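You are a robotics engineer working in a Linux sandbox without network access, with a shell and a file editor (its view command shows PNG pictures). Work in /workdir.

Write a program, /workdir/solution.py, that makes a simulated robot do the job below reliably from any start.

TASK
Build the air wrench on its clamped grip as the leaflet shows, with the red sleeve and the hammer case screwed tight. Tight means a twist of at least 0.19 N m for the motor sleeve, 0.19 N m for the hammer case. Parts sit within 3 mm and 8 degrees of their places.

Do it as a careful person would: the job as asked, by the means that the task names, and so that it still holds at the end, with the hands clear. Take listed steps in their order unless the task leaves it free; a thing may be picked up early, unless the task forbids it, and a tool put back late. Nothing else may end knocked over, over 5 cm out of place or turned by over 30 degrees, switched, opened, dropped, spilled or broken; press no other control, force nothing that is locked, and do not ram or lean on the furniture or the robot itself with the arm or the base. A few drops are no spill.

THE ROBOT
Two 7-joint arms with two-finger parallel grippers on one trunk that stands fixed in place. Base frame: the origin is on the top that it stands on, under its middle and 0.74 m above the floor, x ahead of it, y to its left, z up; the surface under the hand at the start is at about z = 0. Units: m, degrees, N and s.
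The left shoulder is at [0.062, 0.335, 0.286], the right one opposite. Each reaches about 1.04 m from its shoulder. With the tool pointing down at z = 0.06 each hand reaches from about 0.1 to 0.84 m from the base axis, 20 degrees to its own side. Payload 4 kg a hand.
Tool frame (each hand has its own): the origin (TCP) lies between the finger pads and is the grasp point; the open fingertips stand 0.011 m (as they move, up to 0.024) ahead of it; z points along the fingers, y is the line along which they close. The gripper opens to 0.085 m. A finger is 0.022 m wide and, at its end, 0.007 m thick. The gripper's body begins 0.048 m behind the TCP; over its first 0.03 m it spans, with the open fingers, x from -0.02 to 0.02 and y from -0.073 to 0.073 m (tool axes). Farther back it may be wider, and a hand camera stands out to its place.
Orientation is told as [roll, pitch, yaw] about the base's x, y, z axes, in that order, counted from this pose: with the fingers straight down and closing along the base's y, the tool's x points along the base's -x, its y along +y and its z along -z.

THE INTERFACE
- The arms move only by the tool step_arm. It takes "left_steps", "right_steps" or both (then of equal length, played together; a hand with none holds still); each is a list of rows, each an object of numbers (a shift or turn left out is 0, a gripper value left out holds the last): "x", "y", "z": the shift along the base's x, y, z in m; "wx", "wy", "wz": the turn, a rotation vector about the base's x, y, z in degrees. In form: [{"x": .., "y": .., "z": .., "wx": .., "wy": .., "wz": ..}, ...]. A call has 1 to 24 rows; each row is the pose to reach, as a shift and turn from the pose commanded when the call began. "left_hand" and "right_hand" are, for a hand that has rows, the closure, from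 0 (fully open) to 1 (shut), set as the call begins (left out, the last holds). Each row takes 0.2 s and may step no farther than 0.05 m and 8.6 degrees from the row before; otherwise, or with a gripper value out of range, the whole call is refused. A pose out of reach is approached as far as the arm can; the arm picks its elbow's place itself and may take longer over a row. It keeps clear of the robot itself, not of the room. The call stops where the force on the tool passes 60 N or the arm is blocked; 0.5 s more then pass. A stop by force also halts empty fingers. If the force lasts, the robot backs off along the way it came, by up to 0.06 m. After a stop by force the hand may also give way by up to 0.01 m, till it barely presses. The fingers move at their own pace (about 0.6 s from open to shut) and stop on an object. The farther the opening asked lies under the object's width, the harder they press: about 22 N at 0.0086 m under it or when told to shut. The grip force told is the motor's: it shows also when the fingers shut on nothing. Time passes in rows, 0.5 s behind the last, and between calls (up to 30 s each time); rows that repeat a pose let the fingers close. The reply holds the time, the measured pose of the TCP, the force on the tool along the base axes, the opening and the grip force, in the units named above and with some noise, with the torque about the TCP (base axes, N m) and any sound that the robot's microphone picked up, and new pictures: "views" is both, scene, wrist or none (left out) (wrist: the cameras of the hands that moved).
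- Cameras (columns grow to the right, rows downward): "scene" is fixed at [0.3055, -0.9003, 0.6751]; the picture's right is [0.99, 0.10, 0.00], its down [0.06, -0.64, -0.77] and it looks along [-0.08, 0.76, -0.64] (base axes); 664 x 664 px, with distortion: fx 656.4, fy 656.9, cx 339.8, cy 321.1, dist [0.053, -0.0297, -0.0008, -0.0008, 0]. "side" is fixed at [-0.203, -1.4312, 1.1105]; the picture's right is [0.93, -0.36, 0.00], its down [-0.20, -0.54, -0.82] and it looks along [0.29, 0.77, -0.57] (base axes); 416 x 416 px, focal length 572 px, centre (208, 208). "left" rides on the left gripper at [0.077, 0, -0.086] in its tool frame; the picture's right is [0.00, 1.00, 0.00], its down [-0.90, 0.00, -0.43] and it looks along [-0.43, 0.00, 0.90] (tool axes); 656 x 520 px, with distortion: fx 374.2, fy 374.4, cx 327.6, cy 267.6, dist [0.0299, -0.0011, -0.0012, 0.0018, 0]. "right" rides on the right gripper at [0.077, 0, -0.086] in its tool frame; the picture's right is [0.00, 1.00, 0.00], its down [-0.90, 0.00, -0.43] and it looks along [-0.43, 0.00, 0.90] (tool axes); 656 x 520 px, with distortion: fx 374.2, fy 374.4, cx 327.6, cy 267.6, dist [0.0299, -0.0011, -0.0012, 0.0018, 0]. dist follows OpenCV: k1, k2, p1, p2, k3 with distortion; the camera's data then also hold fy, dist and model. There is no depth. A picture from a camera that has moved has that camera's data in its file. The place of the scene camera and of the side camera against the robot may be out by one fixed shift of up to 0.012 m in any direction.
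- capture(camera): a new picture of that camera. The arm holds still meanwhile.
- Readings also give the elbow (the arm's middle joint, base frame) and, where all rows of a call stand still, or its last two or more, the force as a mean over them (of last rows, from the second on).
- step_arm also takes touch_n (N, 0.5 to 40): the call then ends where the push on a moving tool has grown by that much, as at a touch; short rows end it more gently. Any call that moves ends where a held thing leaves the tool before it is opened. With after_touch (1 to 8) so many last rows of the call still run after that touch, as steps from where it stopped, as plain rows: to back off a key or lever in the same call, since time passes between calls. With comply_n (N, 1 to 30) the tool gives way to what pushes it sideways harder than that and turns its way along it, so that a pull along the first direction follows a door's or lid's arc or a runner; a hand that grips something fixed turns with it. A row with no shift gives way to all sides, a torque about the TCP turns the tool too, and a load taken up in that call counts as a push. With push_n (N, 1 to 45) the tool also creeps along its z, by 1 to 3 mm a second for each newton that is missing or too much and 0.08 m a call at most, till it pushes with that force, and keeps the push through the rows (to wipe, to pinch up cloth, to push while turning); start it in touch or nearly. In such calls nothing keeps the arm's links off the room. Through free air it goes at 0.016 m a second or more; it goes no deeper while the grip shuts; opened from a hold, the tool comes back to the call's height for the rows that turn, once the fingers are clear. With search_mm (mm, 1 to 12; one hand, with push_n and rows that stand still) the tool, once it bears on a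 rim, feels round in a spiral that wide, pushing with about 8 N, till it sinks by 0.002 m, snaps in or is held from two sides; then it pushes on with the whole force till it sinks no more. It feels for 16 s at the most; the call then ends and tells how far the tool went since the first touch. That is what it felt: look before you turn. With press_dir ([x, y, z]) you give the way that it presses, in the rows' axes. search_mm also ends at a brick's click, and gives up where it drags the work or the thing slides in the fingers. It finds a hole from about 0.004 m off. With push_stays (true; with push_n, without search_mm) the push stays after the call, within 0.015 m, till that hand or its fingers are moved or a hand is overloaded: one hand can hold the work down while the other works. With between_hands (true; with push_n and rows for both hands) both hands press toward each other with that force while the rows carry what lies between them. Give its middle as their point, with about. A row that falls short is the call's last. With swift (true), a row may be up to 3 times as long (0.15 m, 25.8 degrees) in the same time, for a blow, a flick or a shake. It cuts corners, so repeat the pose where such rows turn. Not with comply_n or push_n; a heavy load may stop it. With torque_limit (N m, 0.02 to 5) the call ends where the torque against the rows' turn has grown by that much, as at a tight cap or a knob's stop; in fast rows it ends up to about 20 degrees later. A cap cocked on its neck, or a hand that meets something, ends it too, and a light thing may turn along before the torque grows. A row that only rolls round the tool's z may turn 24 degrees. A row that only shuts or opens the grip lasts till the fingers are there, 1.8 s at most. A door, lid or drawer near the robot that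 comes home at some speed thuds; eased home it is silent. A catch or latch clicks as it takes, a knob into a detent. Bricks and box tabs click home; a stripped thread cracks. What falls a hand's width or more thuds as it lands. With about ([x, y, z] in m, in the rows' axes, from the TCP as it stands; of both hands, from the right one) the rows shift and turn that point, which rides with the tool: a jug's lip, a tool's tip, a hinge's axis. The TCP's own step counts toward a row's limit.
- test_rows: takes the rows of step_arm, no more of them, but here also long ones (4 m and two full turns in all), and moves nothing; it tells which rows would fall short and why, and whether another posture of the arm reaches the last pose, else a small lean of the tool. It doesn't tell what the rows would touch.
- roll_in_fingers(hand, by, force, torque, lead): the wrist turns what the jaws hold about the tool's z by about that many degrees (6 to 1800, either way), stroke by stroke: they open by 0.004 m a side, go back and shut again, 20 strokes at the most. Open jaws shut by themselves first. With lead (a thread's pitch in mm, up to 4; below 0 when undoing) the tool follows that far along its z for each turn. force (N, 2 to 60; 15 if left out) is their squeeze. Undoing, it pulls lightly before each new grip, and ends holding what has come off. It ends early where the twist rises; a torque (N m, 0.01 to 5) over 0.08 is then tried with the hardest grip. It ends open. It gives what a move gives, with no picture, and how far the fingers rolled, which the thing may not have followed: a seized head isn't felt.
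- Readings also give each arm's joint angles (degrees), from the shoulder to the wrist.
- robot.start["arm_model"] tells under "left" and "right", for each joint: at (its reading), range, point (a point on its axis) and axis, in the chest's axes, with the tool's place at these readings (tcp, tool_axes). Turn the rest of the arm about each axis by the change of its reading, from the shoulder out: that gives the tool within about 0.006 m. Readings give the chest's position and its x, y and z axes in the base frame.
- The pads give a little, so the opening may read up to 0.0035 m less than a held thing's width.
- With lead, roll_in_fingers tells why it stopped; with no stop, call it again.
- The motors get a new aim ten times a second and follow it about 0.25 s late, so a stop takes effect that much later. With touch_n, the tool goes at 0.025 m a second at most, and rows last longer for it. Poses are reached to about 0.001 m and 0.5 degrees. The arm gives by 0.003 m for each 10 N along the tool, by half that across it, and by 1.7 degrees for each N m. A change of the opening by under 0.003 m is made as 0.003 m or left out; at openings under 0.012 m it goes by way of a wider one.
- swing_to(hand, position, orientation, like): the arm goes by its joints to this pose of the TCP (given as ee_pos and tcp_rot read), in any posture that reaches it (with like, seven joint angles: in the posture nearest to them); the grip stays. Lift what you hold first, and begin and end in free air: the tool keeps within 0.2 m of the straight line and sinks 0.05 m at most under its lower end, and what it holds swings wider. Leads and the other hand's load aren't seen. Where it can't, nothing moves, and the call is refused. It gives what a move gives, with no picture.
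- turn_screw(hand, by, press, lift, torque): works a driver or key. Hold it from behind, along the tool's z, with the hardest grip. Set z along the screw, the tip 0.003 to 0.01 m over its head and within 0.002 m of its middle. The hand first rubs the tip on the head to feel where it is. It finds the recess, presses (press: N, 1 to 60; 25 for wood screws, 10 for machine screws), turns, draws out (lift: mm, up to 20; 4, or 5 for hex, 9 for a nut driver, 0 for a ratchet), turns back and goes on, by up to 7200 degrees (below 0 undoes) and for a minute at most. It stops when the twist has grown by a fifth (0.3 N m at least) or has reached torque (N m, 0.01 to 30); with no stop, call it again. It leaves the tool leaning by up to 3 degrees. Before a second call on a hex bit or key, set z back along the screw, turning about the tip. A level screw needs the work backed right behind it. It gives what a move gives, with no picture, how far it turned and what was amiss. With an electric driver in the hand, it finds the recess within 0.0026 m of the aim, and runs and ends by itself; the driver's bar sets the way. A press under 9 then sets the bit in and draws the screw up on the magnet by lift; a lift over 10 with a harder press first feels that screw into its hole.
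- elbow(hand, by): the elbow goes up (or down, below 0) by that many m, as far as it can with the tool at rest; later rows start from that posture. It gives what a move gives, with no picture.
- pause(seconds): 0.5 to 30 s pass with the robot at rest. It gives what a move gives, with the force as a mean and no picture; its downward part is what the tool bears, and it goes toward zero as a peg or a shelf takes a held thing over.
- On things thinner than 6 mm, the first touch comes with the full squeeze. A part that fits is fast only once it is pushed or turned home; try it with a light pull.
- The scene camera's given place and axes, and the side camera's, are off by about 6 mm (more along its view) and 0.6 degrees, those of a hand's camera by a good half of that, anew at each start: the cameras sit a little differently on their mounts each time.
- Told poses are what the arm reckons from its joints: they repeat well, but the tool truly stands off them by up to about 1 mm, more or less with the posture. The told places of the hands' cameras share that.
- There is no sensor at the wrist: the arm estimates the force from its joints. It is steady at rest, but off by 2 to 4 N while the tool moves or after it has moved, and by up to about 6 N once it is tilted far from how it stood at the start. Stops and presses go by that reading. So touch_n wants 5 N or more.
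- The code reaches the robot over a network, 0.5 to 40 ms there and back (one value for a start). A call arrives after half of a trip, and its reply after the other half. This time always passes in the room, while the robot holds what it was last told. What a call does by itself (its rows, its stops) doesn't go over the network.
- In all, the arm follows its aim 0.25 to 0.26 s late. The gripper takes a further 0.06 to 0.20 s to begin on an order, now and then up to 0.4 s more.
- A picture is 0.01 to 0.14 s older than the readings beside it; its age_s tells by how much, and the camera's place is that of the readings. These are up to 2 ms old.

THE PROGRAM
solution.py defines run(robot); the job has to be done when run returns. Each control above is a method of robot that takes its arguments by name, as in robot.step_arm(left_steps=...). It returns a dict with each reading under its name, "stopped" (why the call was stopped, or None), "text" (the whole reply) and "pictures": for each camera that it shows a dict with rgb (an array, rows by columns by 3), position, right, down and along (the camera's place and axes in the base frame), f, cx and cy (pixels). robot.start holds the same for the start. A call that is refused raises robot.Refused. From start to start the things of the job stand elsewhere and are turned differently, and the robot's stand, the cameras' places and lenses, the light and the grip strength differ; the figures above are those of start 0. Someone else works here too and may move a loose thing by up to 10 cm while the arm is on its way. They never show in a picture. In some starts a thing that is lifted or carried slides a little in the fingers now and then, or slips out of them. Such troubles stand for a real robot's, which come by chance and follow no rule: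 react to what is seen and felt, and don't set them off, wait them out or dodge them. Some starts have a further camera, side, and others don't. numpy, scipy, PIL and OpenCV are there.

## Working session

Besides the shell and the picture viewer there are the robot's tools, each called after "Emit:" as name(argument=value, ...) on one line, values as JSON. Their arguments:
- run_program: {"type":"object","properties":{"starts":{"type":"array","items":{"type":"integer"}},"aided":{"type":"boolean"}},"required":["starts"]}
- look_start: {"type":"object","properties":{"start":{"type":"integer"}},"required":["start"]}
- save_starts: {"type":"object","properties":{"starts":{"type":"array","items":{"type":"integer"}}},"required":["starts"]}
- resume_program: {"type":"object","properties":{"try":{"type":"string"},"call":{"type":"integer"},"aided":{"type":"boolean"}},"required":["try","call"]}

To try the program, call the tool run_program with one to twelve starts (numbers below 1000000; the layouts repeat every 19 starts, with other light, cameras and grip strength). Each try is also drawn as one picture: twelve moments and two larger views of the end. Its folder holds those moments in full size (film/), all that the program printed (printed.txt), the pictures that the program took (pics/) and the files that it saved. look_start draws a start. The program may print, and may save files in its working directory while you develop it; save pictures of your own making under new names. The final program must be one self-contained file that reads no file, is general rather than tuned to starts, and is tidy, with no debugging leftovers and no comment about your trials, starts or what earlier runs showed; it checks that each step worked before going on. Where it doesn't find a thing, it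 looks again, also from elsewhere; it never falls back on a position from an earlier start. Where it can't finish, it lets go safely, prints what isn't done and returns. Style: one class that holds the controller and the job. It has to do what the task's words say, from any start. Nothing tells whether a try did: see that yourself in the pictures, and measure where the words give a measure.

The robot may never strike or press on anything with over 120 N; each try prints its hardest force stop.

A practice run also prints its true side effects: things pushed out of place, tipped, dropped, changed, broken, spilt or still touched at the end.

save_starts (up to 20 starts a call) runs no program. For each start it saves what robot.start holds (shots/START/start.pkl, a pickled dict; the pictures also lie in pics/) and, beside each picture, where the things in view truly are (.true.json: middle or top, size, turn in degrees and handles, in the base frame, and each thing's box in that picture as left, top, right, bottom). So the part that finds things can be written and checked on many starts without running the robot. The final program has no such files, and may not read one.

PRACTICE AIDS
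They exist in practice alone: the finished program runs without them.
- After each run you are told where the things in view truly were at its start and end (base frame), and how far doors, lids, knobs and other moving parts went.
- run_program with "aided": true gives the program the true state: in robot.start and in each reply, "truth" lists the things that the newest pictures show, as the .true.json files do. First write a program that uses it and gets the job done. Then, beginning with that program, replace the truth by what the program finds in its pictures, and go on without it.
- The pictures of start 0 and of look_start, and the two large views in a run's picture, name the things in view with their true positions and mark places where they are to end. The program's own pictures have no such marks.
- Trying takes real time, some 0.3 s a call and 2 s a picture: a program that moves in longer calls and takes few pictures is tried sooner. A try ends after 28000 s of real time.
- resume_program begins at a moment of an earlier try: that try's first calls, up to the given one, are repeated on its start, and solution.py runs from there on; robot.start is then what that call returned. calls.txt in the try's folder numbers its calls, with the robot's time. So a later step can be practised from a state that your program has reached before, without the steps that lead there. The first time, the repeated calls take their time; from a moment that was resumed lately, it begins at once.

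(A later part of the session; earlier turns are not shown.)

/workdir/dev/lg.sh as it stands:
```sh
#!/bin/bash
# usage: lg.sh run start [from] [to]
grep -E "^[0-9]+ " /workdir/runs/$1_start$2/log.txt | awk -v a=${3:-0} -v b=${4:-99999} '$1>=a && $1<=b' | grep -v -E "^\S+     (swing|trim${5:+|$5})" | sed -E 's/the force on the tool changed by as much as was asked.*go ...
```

Emit:
run_program(starts=[1000,1005,1007,1016,1017,1018,1028,1030,1031,1033,1039,900001], aided=true)

```text
start 1000: the program ran to its end; ended at 2097 s after 979 calls; force stops 0; side effects: none; picture: runs/018_start1000/film.png
truly, at the start (base frame, m): sealed bearing middle [0.153, 0.332, 0.005], turned 93.0 degrees; sealed bearing middle [0.163, 0.509, 0.005], turned -51.0 degrees; bronze end plate middle [0.109, 0.225, 0.006], turned 57.0 degrees; vane rotor middle [0.334, -0.013, 0.041], turned -171.0 degrees; motor cylinder middle [0.22, 0.425, 0.02], turned 84.0 degrees; vane middle [0.34, 0.466, 0.023], turned 9.0 degrees; vane middle [0.346, 0.431, 0.023], turned 9.0 degrees; vane middle [0.351, 0.397, 0.023], turned 9.0 degrees; vane middle [0.357, 0.362, 0.023], turned 9.0 degrees; vane middle [0.362, 0.327, 0.023], turned 9.0 degrees; vane middle [0.368, 0.293, 0.023], turned 9.0 degrees; alloy end plate middle [0.164, 0.09, 0.006], turned 69.0 degrees; hammer cage middle [0.256, -0.051, 0.022], turned 1.0 degrees; cam bush middle [0.374, 0.225, 0.006], turned -99.0 degrees; hammer pin middle [0.439, 0.125, 0.015], turned 6.0 degrees; hammer pin middle [0.426, 0.196, 0.015], turned 1.0 degrees
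truly, at the end (base frame, m): sealed bearing middle [0.253, 0.126, 0.043], turned 62.0 degrees; bronze end plate middle [0.253, 0.126, 0.048], turned 99.0 degrees; vane rotor middle [0.252, 0.126, 0.082], turned -143.0 degrees; motor cylinder middle [0.253, 0.126, 0.074], turned -81.0 degrees; alloy end plate middle [0.253, 0.125, 0.1], turned 99.0 degrees; hammer cage middle [0.252, 0.126, 0.132], turned 99.0 degrees; cam bush middle [0.374, 0.225, 0.006], turned -99.0 degrees; hammer pin middle [0.512, 0.186, 0.004], turned -19.0 degrees; cam spring middle [0.3, -0.04, 0.009], turned 99.0 degrees; drive anvil middle [0.509, -0.067, 0.012], turned -27.0 degrees; motor sleeve middle [0.252, 0.125, 0.075], turned 71.0 degrees; hammer case middle [0.56, -0.171, 0.028], turned 15.0 degrees; green cell middle [0.377, -0.517, 0.025], turned -81.0 degrees; green cell middle [0.371, -0.476, 0.025], turned -81.0 degrees; green cell middle [0.364, -0.434, 0.025], turned -81.0 degrees; green cell middle [0.431, -0.509, 0.025], turned -81.0 degrees
Trying again: the bearing is not in the fingers
Trying again: the bearing is not where it was
Trying again: the bronze plate is not in the fingers
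Trying again: the cylinder is not in the fingers
Trying again: the cylinder is not in the fingers
Trying again: the vane is not in the fingers
Trying again: the bearing is not in the fingers
Trying again: the sleeve has moved
Trying again: the cage is not in the fingers
Trying again: the pin is not in the fingers
Trying again: the pin is not in the fingers
Trying again: the pin is not in the fingers
Trying again: the pin can't be reached
Trying again: the pin can't be reached
Trying again: the pin can't be reached
Trying again: the pin can't be reached
Trying again: the pin can't be reached
Trying again: the pin can't be reached
Trying again: the pin is not where it was
Trying again: the pin is not where it was
Trying again: the pin has moved
Trying again: the pin is not where it was
Trying again: the pin is not between the fingers
Trying again: the pin has moved
Trying again: the pin is not between the fingers
Trying again: the pin is not between the fingers
Trying again: the pin is not between the fingers
Trying again: the pin can't be reached
Trying again: the pin is not where it was
Trying again: the pin is not where it was
Trying again: the pin can't be reached
Trying again: the pin can't be reached
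Trying again: the pin is not between the fingers
Gave up: the pin is not between the fingers. Not built in: pin, bush, spring, anvil, case.
Trying again: the left arm was held up

start 1005: the program ran to its end; ended at 2047 s after 969 calls; force stops 0; side effects: none; picture: runs/018_start1005/film.png
truly, at the start (base frame, m): sealed bearing middle [0.049, 0.091, 0.005], turned 153.0 degrees; sealed bearing middle [0.192, 0.445, 0.005], turned -54.0 degrees; bronze end plate middle [0.089, -0.133, 0.006], turned -118.0 degrees; vane rotor middle [0.258, 0.096, 0.041], turned -146.0 degrees; motor cylinder middle [0.17, 0.156, 0.02], turned 91.0 degrees; vane middle [0.29, 0.316, 0.023], turned 9.0 degrees; vane middle [0.296, 0.281, 0.023], turned 9.0 degrees; vane middle [0.301, 0.247, 0.023], turned 9.0 degrees; vane middle [0.307, 0.212, 0.023], turned 9.0 degrees; vane middle [0.312, 0.177, 0.023], turned 9.0 degrees; vane middle [0.318, 0.143, 0.023], turned 9.0 degrees; alloy end plate middle [0.159, 0.298, 0.006], turned 152.0 degrees; hammer cage middle [0.131, 0.028, 0.022], turned -17.0 degrees; cam bush middle [0.235, -0.244, 0.006], turned 99.0 degrees; hammer pin middle [0.272, -0.255, 0.015], turned 29.0 degrees; hammer pin middle [0.271, -0.226, 0.015], turned -46.0 degrees
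truly, at the end (base frame, m): sealed bearing middle [0.203, -0.025, 0.043], turned -118.0 degrees; bronze end plate middle [0.203, -0.024, 0.048], turned 99.0 degrees; vane rotor middle [0.203, -0.025, 0.082], turned -138.0 degrees; motor cylinder middle [0.203, -0.025, 0.074], turned 99.0 degrees; alloy end plate middle [0.203, -0.025, 0.1], turned 99.0 degrees; hammer cage middle [0.203, -0.025, 0.132], turned -81.0 degrees; cam bush middle [0.203, -0.025, 0.13], turned 99.0 degrees; cam spring middle [0.203, -0.024, 0.145], turned -74.0 degrees; drive anvil middle [0.203, -0.025, 0.169], turned -82.0 degrees; motor sleeve middle [0.202, -0.025, 0.075], turned 144.0 degrees; hammer case middle [0.202, -0.025, 0.149], turned -12.0 degrees; green cell middle [0.308, -0.543, 0.025], turned -81.0 degrees; green cell middle [0.301, -0.501, 0.025], turned -81.0 degrees; green cell middle [0.361, -0.534, 0.025], turned -81.0 degrees; green cell middle [0.354, -0.493, 0.025], turned -81.0 degrees; green cell middle [0.314, -0.584, 0.025], turned -81.0 degrees
Trying again: the bronze plate is not in the fingers
Trying again: the rotor is not in the fingers
Trying again: the cylinder is not in the fingers
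Trying again: the vane is not in the fingers
Trying again: the right arm finds no way
Trying again: the vane is not in the fingers
Trying again: the alloy plate is not in the fingers
Trying again: the sleeve is not in the fingers
Trying again: the left arm was held up
Trying again: the pin is not in the fingers
Trying again: the bush is not in the fingers
Trying again: the spring is not in the fingers
Trying again: the spring is not where it was
Trying again: the spring is not where it was
Trying again: the anvil is not in the fingers
Trying again: the anvil is not in the fingers

start 1007: the program ran to its end; ended at 4546 s after 1277 calls; force stops 0; side effects: none; picture: runs/018_start1007/film.png
truly, at the start (base frame, m): sealed bearing middle [0.203, -0.113, 0.005], turned 110.0 degrees; sealed bearing middle [0.382, -0.182, 0.005], turned -67.0 degrees; bronze end plate middle [0.497, 0.121, 0.006], turned -7.0 degrees; vane rotor middle [0.408, -0.006, 0.041], turned -143.0 degrees; motor cylinder middle [0.24, 0.125, 0.02], turned 80.0 degrees; vane middle [0.39, 0.216, 0.023], turned 9.0 degrees; vane middle [0.396, 0.181, 0.023], turned 9.0 degrees; vane middle [0.401, 0.147, 0.023], turned 9.0 degrees; vane middle [0.407, 0.112, 0.023], turned 9.0 degrees; vane middle [0.412, 0.077, 0.023], turned 9.0 degrees; vane middle [0.418, 0.043, 0.023], turned 9.0 degrees; alloy end plate middle [0.285, 0.262, 0.006], turned -58.0 degrees; hammer cage middle [0.188, -0.281, 0.022], turned 112.0 degrees; cam bush middle [0.342, -0.23, 0.006], turned -24.0 degrees; hammer pin middle [0.422, -0.165, 0.015], turned -155.0 degrees; hammer pin middle [0.218, -0.381, 0.015], turned 102.0 degrees
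truly, at the end (base frame, m): sealed bearing middle [0.302, -0.125, 0.043], turned 99.0 degrees; sealed bearing middle [0.382, -0.182, 0.005], turned -67.0 degrees; bronze end plate middle [0.302, -0.125, 0.048], turned -81.0 degrees; vane rotor middle [0.302, -0.125, 0.082], turned -140.0 degrees; motor cylinder middle [0.302, -0.124, 0.074], turned 99.0 degrees; vane middle [0.394, 0.235, 0.007], turned 7.0 degrees; vane middle [0.307, -0.111, 0.074], turned -110.0 degrees; vane middle [0.293, -0.114, 0.074], turned -51.0 degrees; vane middle [0.287, -0.128, 0.074], turned 9.0 degrees; vane middle [0.315, -0.123, 0.074], turned 10.0 degrees; vane middle [0.297, -0.138, 0.074], turned 72.0 degrees; alloy end plate middle [0.285, 0.262, 0.006], turned -58.0 degrees; hammer cage middle [0.188, -0.281, 0.022], turned 112.0 degrees; cam bush middle [0.342, -0.23, 0.006], turned -24.0 degrees; hammer pin middle [0.422, -0.165, 0.015], turned -155.0 degrees; hammer pin middle [0.218, -0.381, 0.015], turned 102.0 degrees
Trying again: the cylinder is not in the fingers
Trying again: the vane is not in the fingers
Trying again: the vane is not in the fingers
Trying again: the vane is not in the fingers
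Trying again: the vane doesn't come up
Trying again: the vane is not where it was
Trying again: the vane is not between the fingers
Trying again: the vane is not between the fingers
Trying again: the vane has moved
Trying again: the vane has moved
Trying again: the vane is not between the fingers
Trying again: the vane is not between the fingers
Trying again: the fingers met something at the vane
Trying again: the vane is not where it was
Trying again: the fingers met something at the vane
Trying again: the vane is not where it was
Trying again: the vane is not where it was
Trying again: the vane is not where it was
Trying again: the vane has moved
Trying again: the vane is not where it was
Trying again: the vane is not between the fingers
Trying again: the vane is not where it was
Trying again: the vane is not between the fingers
Trying again: the vane is not where it was
Gave up: dev time limit. Not built in: vane, alloy plate, bearing, sleeve, cage, pin, pin, bush, spring, anvil, case.

start 1016: the program ran to its end; ended at 1987 s after 965 calls; force stops 0; side effects: none; picture: runs/018_start1016/film.png
truly, at the start (base frame, m): sealed bearing middle [0.431, 0.049, 0.005], turned -27.0 degrees; sealed bearing middle [0.4, 0.363, 0.005], turned -68.0 degrees; bronze end plate middle [0.166, 0.37, 0.006], turned 65.0 degrees; vane rotor middle [0.129, -0.23, 0.041], turned -72.0 degrees; motor cylinder middle [0.272, 0.191, 0.02], turned -127.0 degrees; vane middle [0.34, 0.366, 0.023], turned 9.0 degrees; vane middle [0.346, 0.331, 0.023], turned 9.0 degrees; vane middle [0.351, 0.297, 0.023], turned 9.0 degrees; vane middle [0.357, 0.262, 0.023], turned 9.0 degrees; vane middle [0.362, 0.227, 0.023], turned 9.0 degrees; vane middle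 [0.368, 0.193, 0.023], turned 9.0 degrees; alloy end plate middle [0.184, 0.143, 0.006], turned -15.0 degrees; hammer cage middle [0.565, -0.184, 0.022], turned 152.0 degrees; cam bush middle [0.197, 0.041, 0.006], turned -142.0 degrees; hammer pin middle [0.396, -0.012, 0.015], turned 17.0 degrees; hammer pin middle [0.482, -0.172, 0.015], turned 62.0 degrees
truly, at the end (base frame, m): sealed bearing middle [0.253, 0.026, 0.043], turned -77.0 degrees; vane rotor middle [0.252, 0.025, 0.082], turned 39.0 degrees; motor cylinder middle [0.253, 0.025, 0.074], turned -81.0 degrees; vane middle [0.257, 0.038, 0.074], turned 69.0 degrees; vane middle [0.261, 0.015, 0.074], turned -51.0 degrees; vane middle [0.266, 0.028, 0.074], turned 9.0 degrees; vane middle [0.248, 0.012, 0.074], turned 69.0 degrees; alloy end plate middle [0.253, 0.025, 0.1], turned -81.0 degrees; hammer cage middle [0.252, 0.026, 0.132], turned -81.0 degrees; cam bush middle [0.252, 0.026, 0.13], turned -99.0 degrees; hammer pin middle [0.255, 0.01, 0.139], turned 38.0 degrees; cam spring middle [0.252, 0.026, 0.145], turned 81.0 degrees; drive anvil middle [0.253, 0.026, 0.169], turned -81.0 degrees; motor sleeve middle [0.252, 0.025, 0.075], turned -111.0 degrees; hammer case middle [0.252, 0.025, 0.149], turned 124.0 degrees; green cell middle [0.364, -0.534, 0.025], turned -81.0 degrees
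Trying again: the rotor is not in the fingers
Trying again: the rotor has moved
Trying again: the cylinder is not in the fingers
Trying again: the vane is not in the fingers
Trying again: the vane is not in the fingers
Trying again: the alloy plate is not in the fingers
Trying again: the sleeve is not in the fingers
Trying again: the thread doesn't take the sleeve
Trying again: the cage is not in the fingers
Trying again: the pin is not in the fingers
Trying again: the spring is not in the fingers
Trying again: the anvil has moved
Trying again: the case is not in the fingers

start 1017: the program ran to its end; ended at 1950 s after 651 calls; force stops 0; side effects: none; picture: runs/018_start1017/film.png
truly, at the start (base frame, m): sealed bearing middle [0.313, -0.037, 0.005], turned -123.0 degrees; sealed bearing middle [0.083, 0.169, 0.005], turned 150.0 degrees; bronze end plate middle [0.454, 0.403, 0.006], turned 141.0 degrees; vane rotor middle [0.294, -0.23, 0.041], turned -88.0 degrees; motor cylinder middle [0.435, 0.258, 0.02], turned 50.0 degrees; vane middle [0.34, 0.366, 0.023], turned 9.0 degrees; vane middle [0.346, 0.331, 0.023], turned 9.0 degrees; vane middle [0.351, 0.297, 0.023], turned 9.0 degrees; vane middle [0.357, 0.262, 0.023], turned 9.0 degrees; vane middle [0.362, 0.227, 0.023], turned 9.0 degrees; vane middle [0.368, 0.193, 0.023], turned 9.0 degrees; alloy end plate middle [0.172, 0.295, 0.006], turned -80.0 degrees; hammer cage middle [0.361, -0.257, 0.022], turned 88.0 degrees; cam bush middle [0.158, -0.092, 0.006], turned 130.0 degrees; hammer pin middle [0.295, -0.35, 0.015], turned 4.0 degrees; hammer pin middle [0.319, -0.125, 0.015], turned 128.0 degrees
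truly, at the end (base frame, m): sealed bearing middle [0.252, 0.025, 0.043], turned -120.0 degrees; sealed bearing middle [0.083, 0.169, 0.005], turned 150.0 degrees; bronze end plate middle [0.252, 0.025, 0.048], turned 99.0 degrees; vane rotor middle [0.252, 0.025, 0.082], turned -80.0 degrees; motor cylinder middle [0.252, 0.025, 0.074], turned -81.0 degrees; vane middle [0.248, 0.012, 0.074], turned -107.0 degrees; vane middle [0.324, 0.239, 0.002], turned -178.0 degrees; vane middle [0.238, 0.022, 0.074], turned -172.0 degrees; vane middle [0.243, 0.035, 0.074], turned 130.0 degrees; vane middle [0.256, 0.037, 0.074], turned 69.0 degrees; vane middle [0.266, 0.027, 0.074], turned 9.0 degrees; alloy end plate middle [0.172, 0.295, 0.006], turned -80.0 degrees; hammer cage middle [0.361, -0.257, 0.022], turned 88.0 degrees; cam bush middle [0.158, -0.092, 0.006], turned 130.0 degrees; hammer pin middle [0.295, -0.35, 0.015], turned 4.0 degrees; hammer pin middle [0.319, -0.125, 0.015], turned 128.0 degrees
Trying again: the rotor is not in the fingers
Trying again: the vane is not in the fingers
Trying again: the vane is not in the fingers
Trying again: the vane can't be reached
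Trying again: the vane can't be reached
Trying again: the vane can't be reached
Trying again: the vane can't be reached
Trying again: the vane can't be reached
Trying again: the vane can't be reached
Trying again: the vane is not between the fingers
Trying again: the vane has moved
Trying again: the vane is not where it was
Trying again: the vane has moved
Trying again: the vane is not where it was
Trying again: the vane has moved
Trying again: the vane is not where it was
Trying again: the vane is not where it was
Trying again: the vane can't be reached
Trying again: the vane is not between the fingers
Trying again: the vane can't be reached
Trying again: the vane has moved
Trying again: the vane is not between the fingers
Trying again: the vane has moved
Trying again: the vane has moved
Trying again: the vane is not between the fingers
Trying again: the vane is not between the fingers
Trying again: the vane is not between the fingers
Gave up: the vane is not between the fingers. Not built in: vane, alloy plate, bearing, sleeve, cage, pin, pin, bush, spring, anvil, case.

start 1018: the program ran to its end; ended at 1366 s after 680 calls; force stops 0; side effects: none; picture: runs/018_start1018/film.png
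truly, at the start (base frame, m): sealed bearing middle [0.429, 0.087, 0.005], turned 21.0 degrees; sealed bearing middle [0.428, 0.2, 0.005], turned 173.0 degrees; bronze end plate middle [0.248, 0.247, 0.006], turned 146.0 degrees; vane rotor middle [0.388, -0.014, 0.041], turned -67.0 degrees; motor cylinder middle [0.164, 0.264, 0.02], turned -164.0 degrees; vane middle [0.34, 0.366, 0.023], turned 9.0 degrees; vane middle [0.346, 0.331, 0.023], turned 9.0 degrees; vane middle [0.351, 0.297, 0.023], turned 9.0 degrees; vane middle [0.357, 0.262, 0.023], turned 9.0 degrees; vane middle [0.362, 0.227, 0.023], turned 9.0 degrees; vane middle [0.368, 0.193, 0.023], turned 9.0 degrees; alloy end plate middle [0.139, 0.016, 0.006], turned -161.0 degrees; hammer cage middle [0.274, 0.158, 0.022], turned 9.0 degrees; cam bush middle [0.352, 0.099, 0.006], turned -163.0 degrees; hammer pin middle [0.313, -0.023, 0.015], turned -106.0 degrees; hammer pin middle [0.285, -0.147, 0.015], turned -49.0 degrees
truly, at the end (base frame, m): sealed bearing middle [0.252, 0.025, 0.105], turned -59.0 degrees; sealed bearing middle [0.252, 0.025, 0.043], turned 121.0 degrees; bronze end plate middle [0.252, 0.025, 0.048], turned -81.0 degrees; vane rotor middle [0.252, 0.025, 0.082], turned -24.0 degrees; motor cylinder middle [0.252, 0.025, 0.074], turned -81.0 degrees; alloy end plate middle [0.252, 0.025, 0.1], turned -81.0 degrees; hammer cage middle [0.252, 0.025, 0.132], turned -80.0 degrees; cam bush middle [0.252, 0.025, 0.13], turned -156.0 degrees; cam spring middle [0.252, 0.025, 0.145], turned -104.0 degrees; drive anvil middle [0.252, 0.025, 0.169], turned 99.0 degrees; motor sleeve middle [0.252, 0.025, 0.075], turned 138.0 degrees; hammer case middle [0.252, 0.025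, 0.149], turned -70.0 degrees; green cell middle [0.364, -0.534, 0.025], turned -81.0 degrees; green cell middle [0.358, -0.493, 0.025], turned -81.0 degrees; green cell middle [0.371, -0.576, 0.025], turned -81.0 degrees; green cell middle [0.351, -0.451, 0.025], turned -81.0 degrees
Trying again: the vane is not in the fingers
Trying again: the vane is not in the fingers
Trying again: the sleeve is not in the fingers
Trying again: the pin is not in the fingers
Trying again: the pin is not in the fingers
Trying again: the bush is not in the fingers
Trying again: the anvil is not in the fingers
Trying again: the anvil is not in the fingers

start 1028: the program ran to its end; ended at 2382 s after 783 calls; force stops 0; side effects: none; picture: runs/018_start1028/film.png
truly, at the start (base frame, m): sealed bearing middle [0.311, 0.18, 0.005], turned -35.0 degrees; sealed bearing middle [0.024, 0.177, 0.005], turned 124.0 degrees; bronze end plate middle [0.431, 0.019, 0.006], turned 3.0 degrees; vane rotor middle [0.431, 0.128, 0.041], turned 20.0 degrees; motor cylinder middle [0.204, 0.284, 0.02], turned -114.0 degrees; vane middle [0.34, 0.366, 0.023], turned 9.0 degrees; vane middle [0.346, 0.331, 0.023], turned 9.0 degrees; vane middle [0.351, 0.297, 0.023], turned 9.0 degrees; vane middle [0.357, 0.262, 0.023], turned 9.0 degrees; vane middle [0.362, 0.227, 0.023], turned 9.0 degrees; vane middle [0.368, 0.193, 0.023], turned 9.0 degrees; alloy end plate middle [0.251, -0.156, 0.006], turned -23.0 degrees; hammer cage middle [0.312, -0.064, 0.022], turned 128.0 degrees; cam bush middle [0.299, 0.122, 0.006], turned 48.0 degrees; hammer pin middle [0.338, -0.199, 0.015], turned 107.0 degrees; hammer pin middle [0.376, -0.159, 0.015], turned 46.0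 degrees
truly, at the end (base frame, m): sealed bearing middle [0.253, 0.026, 0.043], turned 4.0 degrees; sealed bearing middle [0.024, 0.177, 0.005], turned 124.0 degrees; bronze end plate middle [0.253, 0.026, 0.048], turned 99.0 degrees; vane rotor middle [0.253, 0.025, 0.082], turned 101.0 degrees; motor cylinder middle [0.252, 0.025, 0.074], turned -82.0 degrees; vane middle [0.239, 0.023, 0.074], turned -169.0 degrees; vane middle [0.248, 0.013, 0.074], turned -107.0 degrees; vane middle [0.384, 0.319, 0.002], turned -179.0 degrees; vane middle [0.244, 0.036, 0.074], turned 130.0 degrees; vane middle [0.258, 0.039, 0.074], turned 72.0 degrees; vane middle [0.266, 0.028, 0.074], turned 10.0 degrees; alloy end plate middle [0.251, -0.156, 0.006], turned -23.0 degrees; hammer cage middle [0.46, 0.34, 0.022], turned -160.0 degrees; cam bush middle [0.24, 0.16, 0.006], turned 48.0 degrees; hammer pin middle [0.338, -0.199, 0.015], turned 107.0 degrees; hammer pin middle [0.376, -0.159, 0.015], turned 46.0 degrees
Trying again: the rotor is not in the fingers
Trying again: the rotor has moved
Trying again: the cylinder is not in the fingers
Trying again: the vane is not in the fingers
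Trying again: the vane is not in the fingers
Trying again: the vane is not in the fingers
Trying again: the vane is not in the fingers
Trying again: the vane can't be reached
Trying again: the vane can't be reached
Trying again: the vane can't be reached
Trying again: the vane can't be reached
Trying again: the vane is not between the fingers
Trying again: the vane is not where it was
Trying again: the vane is not where it was
Trying again: the vane is not where it was
Trying again: the vane is not where it was
Trying again: the vane can't be reached
Trying again: the vane is not where it was
Trying again: the vane is not where it was
Trying again: the vane can't be reached
Trying again: the vane is not where it was
Trying again: the vane can't be reached
Trying again: the vane can't be reached
Trying again: the vane can't be reached
Trying again: the vane is not where it was
Trying again: the vane can't be reached
Trying again: the vane can't be reached
Trying again: the left arm was held up
Gave up: the left arm was held up. Not built in: vane, alloy plate, bearing, sleeve, cage, pin, pin, bush, spring, anvil, case.

start 1030: the program ran to its end; ended at 1773 s after 903 calls; force stops 0; side effects: none; picture: runs/018_start1030/film.png
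truly, at the start (base frame, m): sealed bearing middle [0.263, 0.014, 0.005], turned -15.0 degrees; sealed bearing middle [0.341, 0.02, 0.005], turned 128.0 degrees; bronze end plate middle [0.415, 0.009, 0.006], turned -142.0 degrees; vane rotor middle [0.254, -0.473, 0.041], turned 76.0 degrees; motor cylinder middle [0.258, 0.088, 0.02], turned 30.0 degrees; vane middle [0.34, 0.266, 0.023], turned 9.0 degrees; vane middle [0.346, 0.231, 0.023], turned 9.0 degrees; vane middle [0.351, 0.197, 0.023], turned 9.0 degrees; vane middle [0.357, 0.162, 0.023], turned 9.0 degrees; vane middle [0.362, 0.127, 0.023], turned 9.0 degrees; vane middle [0.368, 0.093, 0.023], turned 9.0 degrees; alloy end plate middle [0.001, 0.13, 0.006], turned 103.0 degrees; hammer cage middle [0.098, -0.052, 0.022], turned -15.0 degrees; cam bush middle [0.341, -0.334, 0.006], turned -78.0 degrees; hammer pin middle [0.295, -0.134, 0.015], turned -109.0 degrees; hammer pin middle [0.455, -0.054, 0.015], turned 123.0 degrees
truly, at the end (base frame, m): sealed bearing middle [0.253, -0.075, 0.043], turned -36.0 degrees; sealed bearing middle [0.252, -0.075, 0.105], turned 99.0 degrees; bronze end plate middle [0.253, -0.075, 0.048], turned 99.0 degrees; vane rotor middle [0.252, -0.075, 0.082], turned -82.0 degrees; motor cylinder middle [0.252, -0.075, 0.074], turned 99.0 degrees; alloy end plate middle [0.252, -0.075, 0.1], turned -81.0 degrees; hammer cage middle [0.252, -0.075, 0.132], turned -81.0 degrees; cam bush middle [0.252, -0.075, 0.13], turned -32.0 degrees; hammer pin middle [0.25, -0.06, 0.139], turned -70.0 degrees; hammer pin middle [0.254, -0.09, 0.139], turned 108.0 degrees; cam spring middle [0.252, -0.076, 0.145], turned 12.0 degrees; drive anvil middle [0.252, -0.075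, 0.169], turned -79.0 degrees; motor sleeve middle [0.252, -0.075, 0.075], turned 22.0 degrees; hammer case middle [0.252, -0.075, 0.149], turned -45.0 degrees; green cell middle [0.351, -0.551, 0.025], turned -81.0 degrees; green cell middle [0.358, -0.593, 0.025], turned -81.0 degrees
Trying again: the bearing is not in the fingers
Trying again: the bronze plate is not in the fingers
Trying again: the rotor is not in the fingers
Trying again: the cylinder is not where it was
Trying again: the vane is not in the fingers
Trying again: the vane is not in the fingers
Trying again: the vane is not in the fingers
Trying again: the bearing is not in the fingers
Trying again: the thread doesn't take the sleeve
Trying again: the sleeve has moved
Trying again: the sleeve has moved
Trying again: the spring is not in the fingers
Trying again: the anvil has moved
Trying again: the case is not in the fingers

start 1031: the program ran to its end; ended at 1593 s after 793 calls; force stops 0; side effects: none; picture: runs/018_start1031/film.png
truly, at the start (base frame, m): sealed bearing middle [0.044, 0.231, 0.005], turned 110.0 degrees; sealed bearing middle [0.224, -0.127, 0.005], turned -127.0 degrees; bronze end plate middle [0.415, 0.305, 0.006], turned 43.0 degrees; vane rotor middle [0.361, -0.071, 0.041], turned -12.0 degrees; motor cylinder middle [0.094, 0.156, 0.02], turned 142.0 degrees; vane middle [0.29, 0.316, 0.023], turned 9.0 degrees; vane middle [0.296, 0.281, 0.023], turned 9.0 degrees; vane middle [0.301, 0.247, 0.023], turned 9.0 degrees; vane middle [0.307, 0.212, 0.023], turned 9.0 degrees; vane middle [0.312, 0.177, 0.023], turned 9.0 degrees; vane middle [0.318, 0.143, 0.023], turned 9.0 degrees; alloy end plate middle [0.153, 0.04, 0.006],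 turned 74.0 degrees; hammer cage middle [0.21, 0.22, 0.022], turned -110.0 degrees; cam bush middle [0.182, -0.209, 0.006], turned 113.0 degrees; hammer pin middle [0.217, 0.029, 0.015], turned -61.0 degrees; hammer pin middle [0.431, -0.159, 0.015], turned -70.0 degrees
truly, at the end (base frame, m): sealed bearing middle [0.202, -0.024, 0.105], turned -171.0 degrees; sealed bearing middle [0.202, -0.025, 0.043], turned -137.0 degrees; bronze end plate middle [0.203, -0.025, 0.048], turned -81.0 degrees; vane rotor middle [0.202, -0.025, 0.082], turned 162.0 degrees; motor cylinder middle [0.202, -0.025, 0.074], turned -80.0 degrees; alloy end plate middle [0.202, -0.024, 0.1], turned 99.0 degrees; hammer cage middle [0.202, -0.025, 0.132], turned -81.0 degrees; cam bush middle [0.202, -0.025, 0.13], turned 89.0 degrees; drive anvil middle [0.202, -0.025, 0.169], turned -79.0 degrees; motor sleeve middle [0.202, -0.025, 0.075], turned 39.0 degrees; hammer case middle [0.202, -0.025, 0.149], turned -161.0 degrees; green cell middle [0.308, -0.543, 0.025], turned -81.0 degrees; green cell middle [0.301, -0.501, 0.025], turned -81.0 degrees; green cell middle [0.361, -0.534, 0.025], turned -81.0 degrees; green cell middle [0.354, -0.493, 0.025], turned -81.0 degrees; green cell middle [0.314, -0.584, 0.025], turned -81.0 degrees
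Trying again: the spring is not in the fingers
Trying again: the rotor is not in the fingers
Trying again: the vane is not in the fingers
Trying again: the vane can't be reached
Trying again: the alloy plate is not in the fingers
Trying again: the pin is not in the fingers
Trying again: the pin is not in the fingers
Trying again: the bush is not in the fingers
Trying again: the case is not in the fingers

start 1033: the program ran to its end; ended at 1701 s after 846 calls; force stops 0; side effects: none; picture: runs/018_start1033/film.png
truly, at the start (base frame, m): sealed bearing middle [0.363, -0.035, 0.005], turned 141.0 degrees; sealed bearing middle [0.363, 0.106, 0.005], turned -178.0 degrees; bronze end plate middle [0.237, 0.293, 0.006], turned 11.0 degrees; vane rotor middle [0.438, 0.096, 0.041], turned -136.0 degrees; motor cylinder middle [0.135, 0.149, 0.02], turned -95.0 degrees; vane middle [0.34, 0.366, 0.023], turned 9.0 degrees; vane middle [0.346, 0.331, 0.023], turned 9.0 degrees; vane middle [0.351, 0.297, 0.023], turned 9.0 degrees; vane middle [0.357, 0.262, 0.023], turned 9.0 degrees; vane middle [0.362, 0.227, 0.023], turned 9.0 degrees; vane middle [0.368, 0.193, 0.023], turned 9.0 degrees; alloy end plate middle [0.057, 0.223, 0.006], turned 81.0 degrees; hammer cage middle [0.263, 0.212, 0.022], turned -143.0 degrees; cam bush middle [0.381, -0.35, 0.006], turned 74.0 degrees; hammer pin middle [0.207, 0.022, 0.015], turned 14.0 degrees; hammer pin middle [0.182, -0.047, 0.015], turned -171.0 degrees
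truly, at the end (base frame, m): sealed bearing middle [0.253, 0.026, 0.043], turned 130.0 degrees; sealed bearing middle [0.253, 0.025, 0.105], turned -169.0 degrees; bronze end plate middle [0.252, 0.025, 0.048], turned 99.0 degrees; vane rotor middle [0.253, 0.026, 0.082], turned -141.0 degrees; motor cylinder middle [0.252, 0.025, 0.074], turned -81.0 degrees; alloy end plate middle [0.253, 0.026, 0.1], turned -81.0 degrees; hammer cage middle [0.253, 0.025, 0.132], turned -80.0 degrees; cam bush middle [0.381, -0.35, 0.006], turned 74.0 degrees; hammer pin middle [0.182, -0.047, 0.015], turned -171.0 degrees; cam spring middle [0.156, 0.087, 0.009], turned 61.0 degrees; drive anvil middle [0.489, -0.335, 0.012], turned 113.0 degrees; motor sleeve middle [0.252, 0.025, 0.075], turned 23.0 degrees; hammer case middle [0.269, -0.161, 0.028], turned 96.0 degrees; green cell middle [0.364, -0.534, 0.025], turned -81.0 degrees; green cell middle [0.358, -0.493, 0.025], turned -81.0 degrees; green cell middle [0.371, -0.576, 0.025], turned -81.0 degrees
Trying again: the pin is not in the fingers
Trying again: the vane is not in the fingers
Trying again: the vane is not in the fingers
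Trying again: the vane is not in the fingers
Trying again: the vane is not in the fingers
Trying again: the vane is not in the fingers
Trying again: the pin is not where it was
Trying again: the pin is not where it was
Trying again: the pin is not in the fingers
Trying again: the pin is not between the fingers
Trying again: the pin can't be reached
Trying again: the pin is not where it was
Trying again: the pin has moved
Trying again: the pin is not where it was
Trying again: the pin can't be reached
Trying again: the right arm finds no way
Trying again: the right arm finds no way
Trying again: the right arm finds no way
Trying again: the right arm finds no way
Trying again: the right arm finds no way
Trying again: the right arm finds no way
Trying again: the right arm finds no way
Trying again: the right arm finds no way
Trying again: the right arm finds no way
Trying again: the right arm finds no way
Trying again: the right arm finds no way
Trying again: the right arm finds no way
Trying again: the right arm finds no way
Trying again: the right arm finds no way
Trying again: the right arm finds no way
Trying again: the right arm finds no way
Trying again: the right arm finds no way
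Trying again: the right arm finds no way
Gave up: the right arm finds no way. Not built in: pin, bush, spring, anvil, case.

start 1039: the program ran to its end; ended at 1681 s after 828 calls; force stops 0; side effects: none; picture: runs/018_start1039/film.png
truly, at the start (base frame, m): sealed bearing middle [0.272, 0.189, 0.005], turned 168.0 degrees; sealed bearing middle [0.198, -0.049, 0.005], turned 4.0 degrees; bronze end plate middle [0.108, -0.11, 0.006], turned -146.0 degrees; vane rotor middle [0.188, -0.311, 0.041], turned -37.0 degrees; motor cylinder middle [0.254, 0.069, 0.02], turned -115.0 degrees; vane middle [0.39, 0.216, 0.023], turned 9.0 degrees; vane middle [0.396, 0.181, 0.023], turned 9.0 degrees; vane middle [0.401, 0.147, 0.023], turned 9.0 degrees; vane middle [0.407, 0.112, 0.023], turned 9.0 degrees; vane middle [0.412, 0.077, 0.023], turned 9.0 degrees; vane middle [0.418, 0.043, 0.023], turned 9.0 degrees; alloy end plate middle [0.283, -0.017, 0.006], turned 74.0 degrees; hammer cage middle [0.606, -0.348, 0.022], turned 166.0 degrees; cam bush middle [0.329, -0.18, 0.006], turned -153.0 degrees; hammer pin middle [0.327, -0.373, 0.015], turned 173.0 degrees; hammer pin middle [0.324, -0.401, 0.015], turned 39.0 degrees
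truly, at the end (base frame, m): sealed bearing middle [0.302, -0.125, 0.105], turned 140.0 degrees; sealed bearing middle [0.302, -0.125, 0.043], turned -7.0 degrees; bronze end plate middle [0.303, -0.125, 0.048], turned -81.0 degrees; vane rotor middle [0.302, -0.125, 0.082], turned -83.0 degrees; motor cylinder middle [0.302, -0.125, 0.074], turned -81.0 degrees; alloy end plate middle [0.302, -0.125, 0.1], turned 99.0 degrees; hammer cage middle [0.302, -0.125, 0.132], turned -81.0 degrees; cam bush middle [0.302, -0.125, 0.13], turned -71.0 degrees; cam spring middle [0.302, -0.125, 0.145], turned 62.0 degrees; drive anvil middle [0.303, -0.125, 0.169], turned -82.0 degrees; motor sleeve middle [0.302, -0.125, 0.075], turned -152.0 degrees; hammer case middle [0.302, -0.125, 0.149], turned -74.0 degrees; green cell middle [0.401, -0.601, 0.025], turned -81.0 degrees; green cell middle [0.408, -0.643, 0.025], turned -81.0 degrees; green cell middle [0.454, -0.593, 0.025], turned -81.0 degrees; green cell middle [0.461, -0.634, 0.025], turned -81.0 degrees
Trying again: the bush is not in the fingers
Trying again: the bronze plate is not in the fingers
Trying again: the vane is not in the fingers
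Trying again: the vane is not in the fingers
Trying again: the alloy plate is not in the fingers
Trying again: the bearing is not in the fingers
Trying again: the sleeve is not in the fingers
Trying again: the cage is not in the fingers
Trying again: the fingers met something at the pin
Trying again: the pin is not in the fingers
Trying again: the bush is not in the fingers
Trying again: the case is not in the fingers

start 900001: the program ran to its end; ended at 1782 s after 914 calls; force stops 0; side effects: none; picture: runs/018_start900001/film.png
truly, at the start (base frame, m): sealed bearing middle [0.431, 0.049, 0.005], turned -27.0 degrees; sealed bearing middle [0.4, 0.363, 0.005], turned -68.0 degrees; bronze end plate middle [0.166, 0.37, 0.006], turned 65.0 degrees; vane rotor middle [0.129, -0.23, 0.041], turned -72.0 degrees; motor cylinder middle [0.272, 0.191, 0.02], turned -127.0 degrees; vane middle [0.34, 0.366, 0.023], turned 9.0 degrees; vane middle [0.346, 0.331, 0.023], turned 9.0 degrees; vane middle [0.351, 0.297, 0.023], turned 9.0 degrees; vane middle [0.357, 0.262, 0.023], turned 9.0 degrees; vane middle [0.362, 0.227, 0.023], turned 9.0 degrees; vane middle [0.368, 0.193, 0.023], turned 9.0 degrees; alloy end plate middle [0.184, 0.143, 0.006], turned -15.0 degrees; hammer cage middle [0.565, -0.184, 0.022], turned 152.0 degrees; cam bush middle [0.197, 0.041, 0.006], turned -142.0 degrees; hammer pin middle [0.396, -0.012, 0.015], turned 17.0 degrees; hammer pin middle [0.482, -0.172, 0.015], turned 62.0 degrees
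truly, at the end (base frame, m): sealed bearing middle [0.253, 0.025, 0.043], turned -99.0 degrees; sealed bearing middle [0.252, 0.025, 0.105], turned -138.0 degrees; bronze end plate middle [0.253, 0.025, 0.048], turned -81.0 degrees; vane rotor middle [0.252, 0.025, 0.082], turned 39.0 degrees; motor cylinder middle [0.252, 0.025, 0.074], turned -81.0 degrees; alloy end plate middle [0.252, 0.025, 0.1], turned -81.0 degrees; hammer cage middle [0.252, 0.025, 0.132], turned -81.0 degrees; drive anvil middle [0.252, 0.025, 0.169], turned -77.0 degrees; motor sleeve middle [0.252, 0.025, 0.075], turned -22.0 degrees; hammer case middle [0.252, 0.025, 0.149], turned -41.0 degrees; green cell middle [0.364, -0.534, 0.025], turned -81.0 degrees; green cell middle [0.358, -0.493, 0.025], turned -81.0 degrees; green cell middle [0.371, -0.576, 0.025], turned -81.0 degrees; green cell middle [0.351, -0.451, 0.025], turned -81.0 degrees; green cell middle [0.418, -0.526, 0.025], turned -81.0 degrees; green cell middle [0.411, -0.484, 0.025], turned -81.0 degrees
Trying again: the bronze plate sits awry in the fingers
Trying again: the rotor is not in the fingers
Trying again: the left arm finds no way
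Trying again: the thread doesn't take the sleeve
```

```bash
cd /workdir; grep -E "LADDER|TWIST|screw" runs/018_start900001/log.txt | awk '/TWIST/{printf "%s/%s ", $5,$6; next}{print ""; printf "%s ", substr($0,1,140)}'; echo; grep -i -c "crack" runs/018_start900001/log.txt
```

```text
868   screw 108.90 None 920.00 [] 
1060   screw 104.90 None 920.00 [] 
1086   screw 104.20 the twist at the wrist rose to the torque asked for 143.00 [] 
1086   LADDER 0.45 
1097   screw 104.30 the twist at the wrist rose to the torque asked for 1.00 [] 0.00/-0.05 0.00/-0.03 0.00/-0.30 0.50/-0.29 0.90/-0.49 1.30/-0.44 1.80/-0.49 2.20/-0.49 3.20/-0.42 5.10/-0.48 
1117   LADDER 0.60 
1129   screw 104.50 the twist at the wrist rose to the torque asked for 10.00 [] 0.00/-0.08 0.00/-0.08 0.00/-0.36 0.70/-0.45 1.20/-0.43 1.60/-0.48 2.10/-0.49 2.50/-0.51 3.50/-0.48 5.70/-0.36 
1149   LADDER 0.80 
1160   screw 104.50 the twist at the wrist rose to the torque asked for 16.00 [] 0.00/-0.14 0.00/-0.11 0.00/-0.39 0.40/-0.42 0.90/-0.39 1.30/-0.39 1.80/-0.34 2.20/-0.38 3.20/-0.39 5.20/-0.59 
1180   LADDER 1.10 
1202   screw 108.10 None 180.00 [] 0.30/-0.04 0.30/0.02 0.60/-0.33 0.90/-0.34 1.40/-0.31 1.80/-0.35 2.30/-0.28 2.80/-0.38 3.70/-0.42 5.70/-0.42 
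1234   screw 109.00 the twist at the wrist rose to the torque asked for 1.00 [] 
1594   screw 167.00 None 920.00 [] 
1620   screw 167.10 the twist at the wrist rose to the torque asked for 143.00 [] 
1620   LADDER 0.45 
1631   screw 167.30 the twist at the wrist rose to the torque asked for 1.00 [] -0.10/-0.09 -0.00/-0.10 -0.00/-0.36 0.70/-0.46 1.10/-0.37 1.60/-0.34 2.00/-0.38 2.40/-0.32 3.40/-0.32 5.60/-0.44 
1651   LADDER 0.60 
1664   screw 167.30 the twist at the wrist rose to the torque asked for 12.00 [] 0.00/-0.16 0.00/-0.15 0.00/-0.38 0.50/-0.47 1.00/-0.49 1.40/-0.48 1.80/-0.51 2.60/-0.42 3.50/-0.51 5.60/-0.43 
1684   LADDER 0.80 
1696   screw 167.60 the twist at the wrist rose to the torque asked for 15.00 [] 0.10/-0.08 0.10/-0.09 0.10/-0.32 0.80/-0.42 1.20/-0.48 1.70/-0.43 2.10/-0.38 2.50/-0.49 3.40/-0.46 5.70/-0.39 
1716   LADDER 1.10 
1738   screw 169.00 None 180.00 [] 0.00/-0.05 0.00/-0.04 0.10/-0.30 0.50/-0.32 1.00/-0.37 1.40/-0.42 2.00/-0.46 2.50/-0.36 3.40/-0.36 5.40/-0.35 
1769   screw 168.80 the twist at the wrist rose to the torque asked for 1.00 [] 
0
```

```bash
cd /workdir; t=$(grep "can't be reached" runs/018_start1017/log.txt | head -1 | cut -d' ' -f1); dev/lg.sh 018 1017 $((t-60)) 2000 look | grep -v "wider\|sight\|held\| at \| in \|check" | cut -c1-150 | head -130
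```

```text
450   seen vane 0.42 [2.1 0.9] [0.0 0.0 0.4]
454   shut 3.30 [-0.0 0.1 -0.3] [-0.1 -0.8 1.1]
472 PICK vane 0.00 [346.0 330.1 22.4] left 3.00 [0.0 0.0 4.5] 2.00 16.00 None
482   seen vane 0.30 [1.1 -1.9] [0.0 0.0 3.3]
485   shut 3.50 [0.6 1.0 -0.1] [-1.9 1.9 1.3]
488 DRILL vane
491 LOST vane 0.00 [317.7 346.1 162.3]
494 SEEK ['vane'] [317.7 346.1]
509   FOUND vane 0.48 0.8170394 [324.1 238.2 0.9] 90.00
509 MISHAP the vane can't be reached
517 SEEK ['vane'] [352.1 357.8]
534   FOUND vane 0.38 0.8244902 [342.2 347.7 17.4] 90.00
534 PICK vane 90.00 [342.2 347.7 17.4] right 11.00 [270.0 -45.0] 11.38 24.00 [240.0 180.0 19.4]
550   seen vane 0.35 [0.4 0.1] [0.0 -0.0 0.6]
555   shut 10.80 [0.4 -0.2 -1.0] [-1.4 1.1 5.7]
572   down True [0.4 0.5 1.0] [-1.1 -1.6 1.5]
575 PICK vane 0.00 [240.0 180.0 19.4] right 3.00 [0.0 0.0 -4.5] 0.81 16.00 None
580   seen vane 0.49 [0.7 1.5] [0.0 -0.0 0.6]
584   shut 3.30 [0.3 -0.0 -0.1] [1.0 -0.4 0.1]
598 MISHAP the vane can't be reached
600 SEEK ['vane'] [324.1 238.2]
618   FOUND vane 0.45 0.8532067 [323.8 237.8 0.9] 90.00
618 PICK spring 0.00 [321.9 150.3 8.4] right 16.60 [240.0 0.0] 0.00 29.60 [240.0 160.0 8.4]
628   seen spring 0.35 [-0.4 0.6] 
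632   shut 16.70 [-0.3 0.0 -0.0] [-0.8 0.4 -1.1]
641   down True [0.2 -0.1 0.1] [1.3 -1.1 0.8]
643 MISHAP the vane can't be reached
646 SEEK ['vane'] [323.8 237.8]
662   FOUND vane 0.26 0.738705 [335.8 249.4 8.0] 67.69
662 MISHAP the vane can't be reached
681 SEEK ['vane'] [335.8 249.4]
703 SEEK ['vane'] [310.0 250.0]
740   FOUND vane 0.26 0.6568811 [325.1 236.2 7.4] 62.72
740 MISHAP the vane can't be reached
761 SEEK ['vane'] [325.1 236.2]
778   FOUND vane 0.24 0.7335456 [336.1 249.1 8.9] 69.55
778 MISHAP the vane can't be reached
800 SEEK ['vane'] [336.1 249.1]
822 SEEK ['vane'] [310.0 250.0]
860   FOUND vane 0.23 0.6431477 [326.0 240.7 12.7] 45.66
860 PICK vane 45.66 [326.0 240.7 12.7] left 11.00 [90.0 15.0 -8.0] 16.83 15.50 [460.0 240.0 19.4]
890   seen vane 0.30 [-0.3 -1.6] [-0.0 -0.0 0.5]
896   shut 0.00 [-0.2 -0.1 -0.3] [-1.4 -1.8 0.7]
896 MISHAP the vane is not between the fingers
898 SEEK ['vane'] [325.6 239.1]
916   FOUND vane 0.28 0.6372569 [336.7 247.9 14.8] 28.40
916 PICK vane 28.40 [336.7 247.9 14.8] left 11.00 [270.0 -30.0 -8.0] 11.23 19.00 [460.0 240.0 19.4]
944   seen vane 0.20 [0.1 -3.2] [-0.0 -0.0 7.9]
944 MISHAP the vane has moved
946 PICK vane 28.40 [325.9 230.7 14.8] left 3.00 [180.0 0.0 4.5] 8.40 16.00 None
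959   seen vane 0.12 [1.4 -3.5] [0.0 0.0 1.2]
959 MISHAP the vane is not where it was
961 SEEK ['vane'] [325.9 230.7]
982   FOUND vane 0.27 0.6549432 [337.1 246.1 15.6] 29.05
982 PICK vane 29.05 [337.1 246.1 15.6] left 11.00 [270.0 -30.0] 9.18 24.00 [460.0 240.0 19.4]
1010   seen vane 0.21 [-0.5 -4.3] [0.0 -0.0 4.9]
1010 MISHAP the vane has moved
1013 PICK vane 29.05 [325.1 230.8 15.6] left 3.00 [180.0 0.0 4.5] 8.33 16.00 None
1026   seen vane 0.10 [1.9 -3.1] [0.0 0.0 -1.7]
1026 MISHAP the vane is not where it was
1028 SEEK ['vane'] [325.1 230.8]
1049   FOUND vane 0.28 0.6550094 [336.7 249.3 16.1] 28.51
1049 PICK vane 28.51 [336.7 249.3 16.1] left 11.00 [270.0 -30.0] 9.06 24.00 [460.0 240.0 19.4]
1077   seen vane 0.18 [0.1 -2.8] [-0.0 -0.0 9.5]
1077 MISHAP the vane has moved
1079 PICK vane 28.51 [325.8 230.7 16.1] left 3.00 [180.0 0.0 4.5] 8.46 16.00 None
1092   seen vane 0.12 [1.0 -3.4] [0.0 0.0 0.9]
1092 MISHAP the vane is not where it was
1094 SEEK ['vane'] [325.8 230.7]
1116   FOUND vane 0.24 0.6491052 [338.1 244.3 18.4] 27.66
1116 PICK vane 27.66 [338.1 244.3 18.4] left 3.00 [180.0 0.0 4.5] 8.96 13.00 None
1138   seen vane 0.06 [-0.7 -2.5] [0.0 -0.0 5.8]
1138 MISHAP the vane is not where it was
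1141 SEEK ['vane'] [338.1 244.3]
1162   FOUND vane 0.29 0.7393887 [337.3 243.0 11.1] 53.64
1162 MISHAP the vane can't be reached
1184 SEEK ['vane'] [337.3 243.0]
1201 SEEK ['vane'] [310.0 250.0]
1238   FOUND vane 0.25 0.7086522 [326.0 241.2 14.3] 41.50
1238 PICK vane 41.50 [326.0 241.2 14.3] right 11.00 [90.0 40.0] 13.51 19.00 [260.0 240.0 19.4]
1268   seen vane 0.35 [-0.2 5.9] [0.0 -0.0 5.1]
1272   shut 0.00 [0.2 0.1 -0.4] [-0.1 -0.4 0.2]
1272 MISHAP the vane is not between the fingers
1275 SEEK ['vane'] [324.6 247.1]
1292 SEEK ['vane'] [310.0 250.0]
1328 SEEK ['vane'] [480.0 250.0]
1370   FOUND vane 0.34 0.78612316 [325.2 236.9 2.6] 76.31
1370 MISHAP the vane can't be reached
1397 SEEK ['vane'] [325.2 236.9]
1415   FOUND vane 0.23 0.68937033 [326.6 244.0 14.4] 41.63
1415 PICK vane 41.63 [326.6 244.0 14.4] right 11.00 [270.0 -40.0] 13.54 19.00 [340.0 -180.0 19.4]
1452   seen vane 0.27 [0.2 3.8] [0.0 -0.0 -14.5]
1452 MISHAP the vane has moved
1454 PICK vane 41.63 [323.5 247.2 14.4] right 11.00 [270.0 0.0] 9.49 15.50 [260.0 240.0 19.4]
1461   seen vane 0.40 [-0.4 -3.0] [0.0 -0.0 -0.0]
1465   shut 0.00 [0.5 -0.8 -0.2] [-0.8 1.3 1.2]
1465 MISHAP the vane is not between the fingers
1468 SEEK ['vane'] [323.1 244.3]
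1490 SEEK ['vane'] [310.0 250.0]
1528 SEEK ['vane'] [480.0 250.0]
1572   FOUND vane 0.23 0.5564559 [340.4 244.3 23.6] 66.86
1572 PICK vane 66.86 [340.4 244.3 23.6] right 11.00 [270.0 -30.0] 9.55 24.00 [340.0 -180.0 19.4]
1608   seen vane 0.34 [-0.5 0.5] [0.0 -0.0 -12.1]
1608 MISHAP the vane has moved
1611 PICK vane 66.86 [336.2 243.8 23.6] right 11.00 [270.0 -30.0] 9.25 24.00 [340.0 -180.0 19.4]
1613   seen vane 0.33 [-0.6 3.9] [-0.0 -0.0 -5.5]
1613 MISHAP the vane has moved
1616 PICK vane 66.86 [323.2 238.0 23.6] right 11.00 [270.0 -15.0] 9.30 24.00 [340.0 -180.0 19.4]
1621   seen vane 0.33 [-0.4 -2.7] [-0.0 -0.0 -1.9]
1624   shut 0.00 [0.4 -0.4 0.7] [0.5 3.4 2.0]
1624 MISHAP the vane is not between the fingers
1627 SEEK ['vane'] [322.2 235.3]
1650 SEEK ['vane'] [310.0 250.0]
1686 SEEK ['vane'] [310.0 80.0]
1722 SEEK ['vane'] [480.0 250.0]
1767   FOUND vane 0.26 0.49427986 [338.1 241.9 17.4] 90.00
1767 PICK vane 90.00 [338.1 241.9 17.4] right 11.00 [270.0 -40.0] 11.35 24.00 [340.0 -180.0 19.4]
1800   seen vane 0.29 [-1.2 3.9] [0.0 -0.0 1.3]
1805   shut 0.00 [2.7 0.1 -2.0] [-0.6 1.0 3.5]
1805 MISHAP the vane is not between the fingers
1807 SEEK ['vane'] [336.5 245.7]
1830 SEEK ['vane'] [310.0 250.0]
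1867 SEEK ['vane'] [480.0 250.0]
1906   FOUND vane 0.22 0.62783235 [339.4 246.2 22.4] 77.43
1906 PICK vane 77.43 [339.4 246.2 22.4] right 11.00 [270.0 -40.0] 10.80 24.00 [340.0 -180.0 19.4]
1938   seen vane 0.26 [-2.2 -2.7] [0.0 0.0 -4.0]
1944   shut 0.00 [1.8 0.2 -2.2] [-1.5 1.2 1.7]
1944 MISHAP the vane is not between the fingers
1944 FAILED the vane is not between the fingers
```

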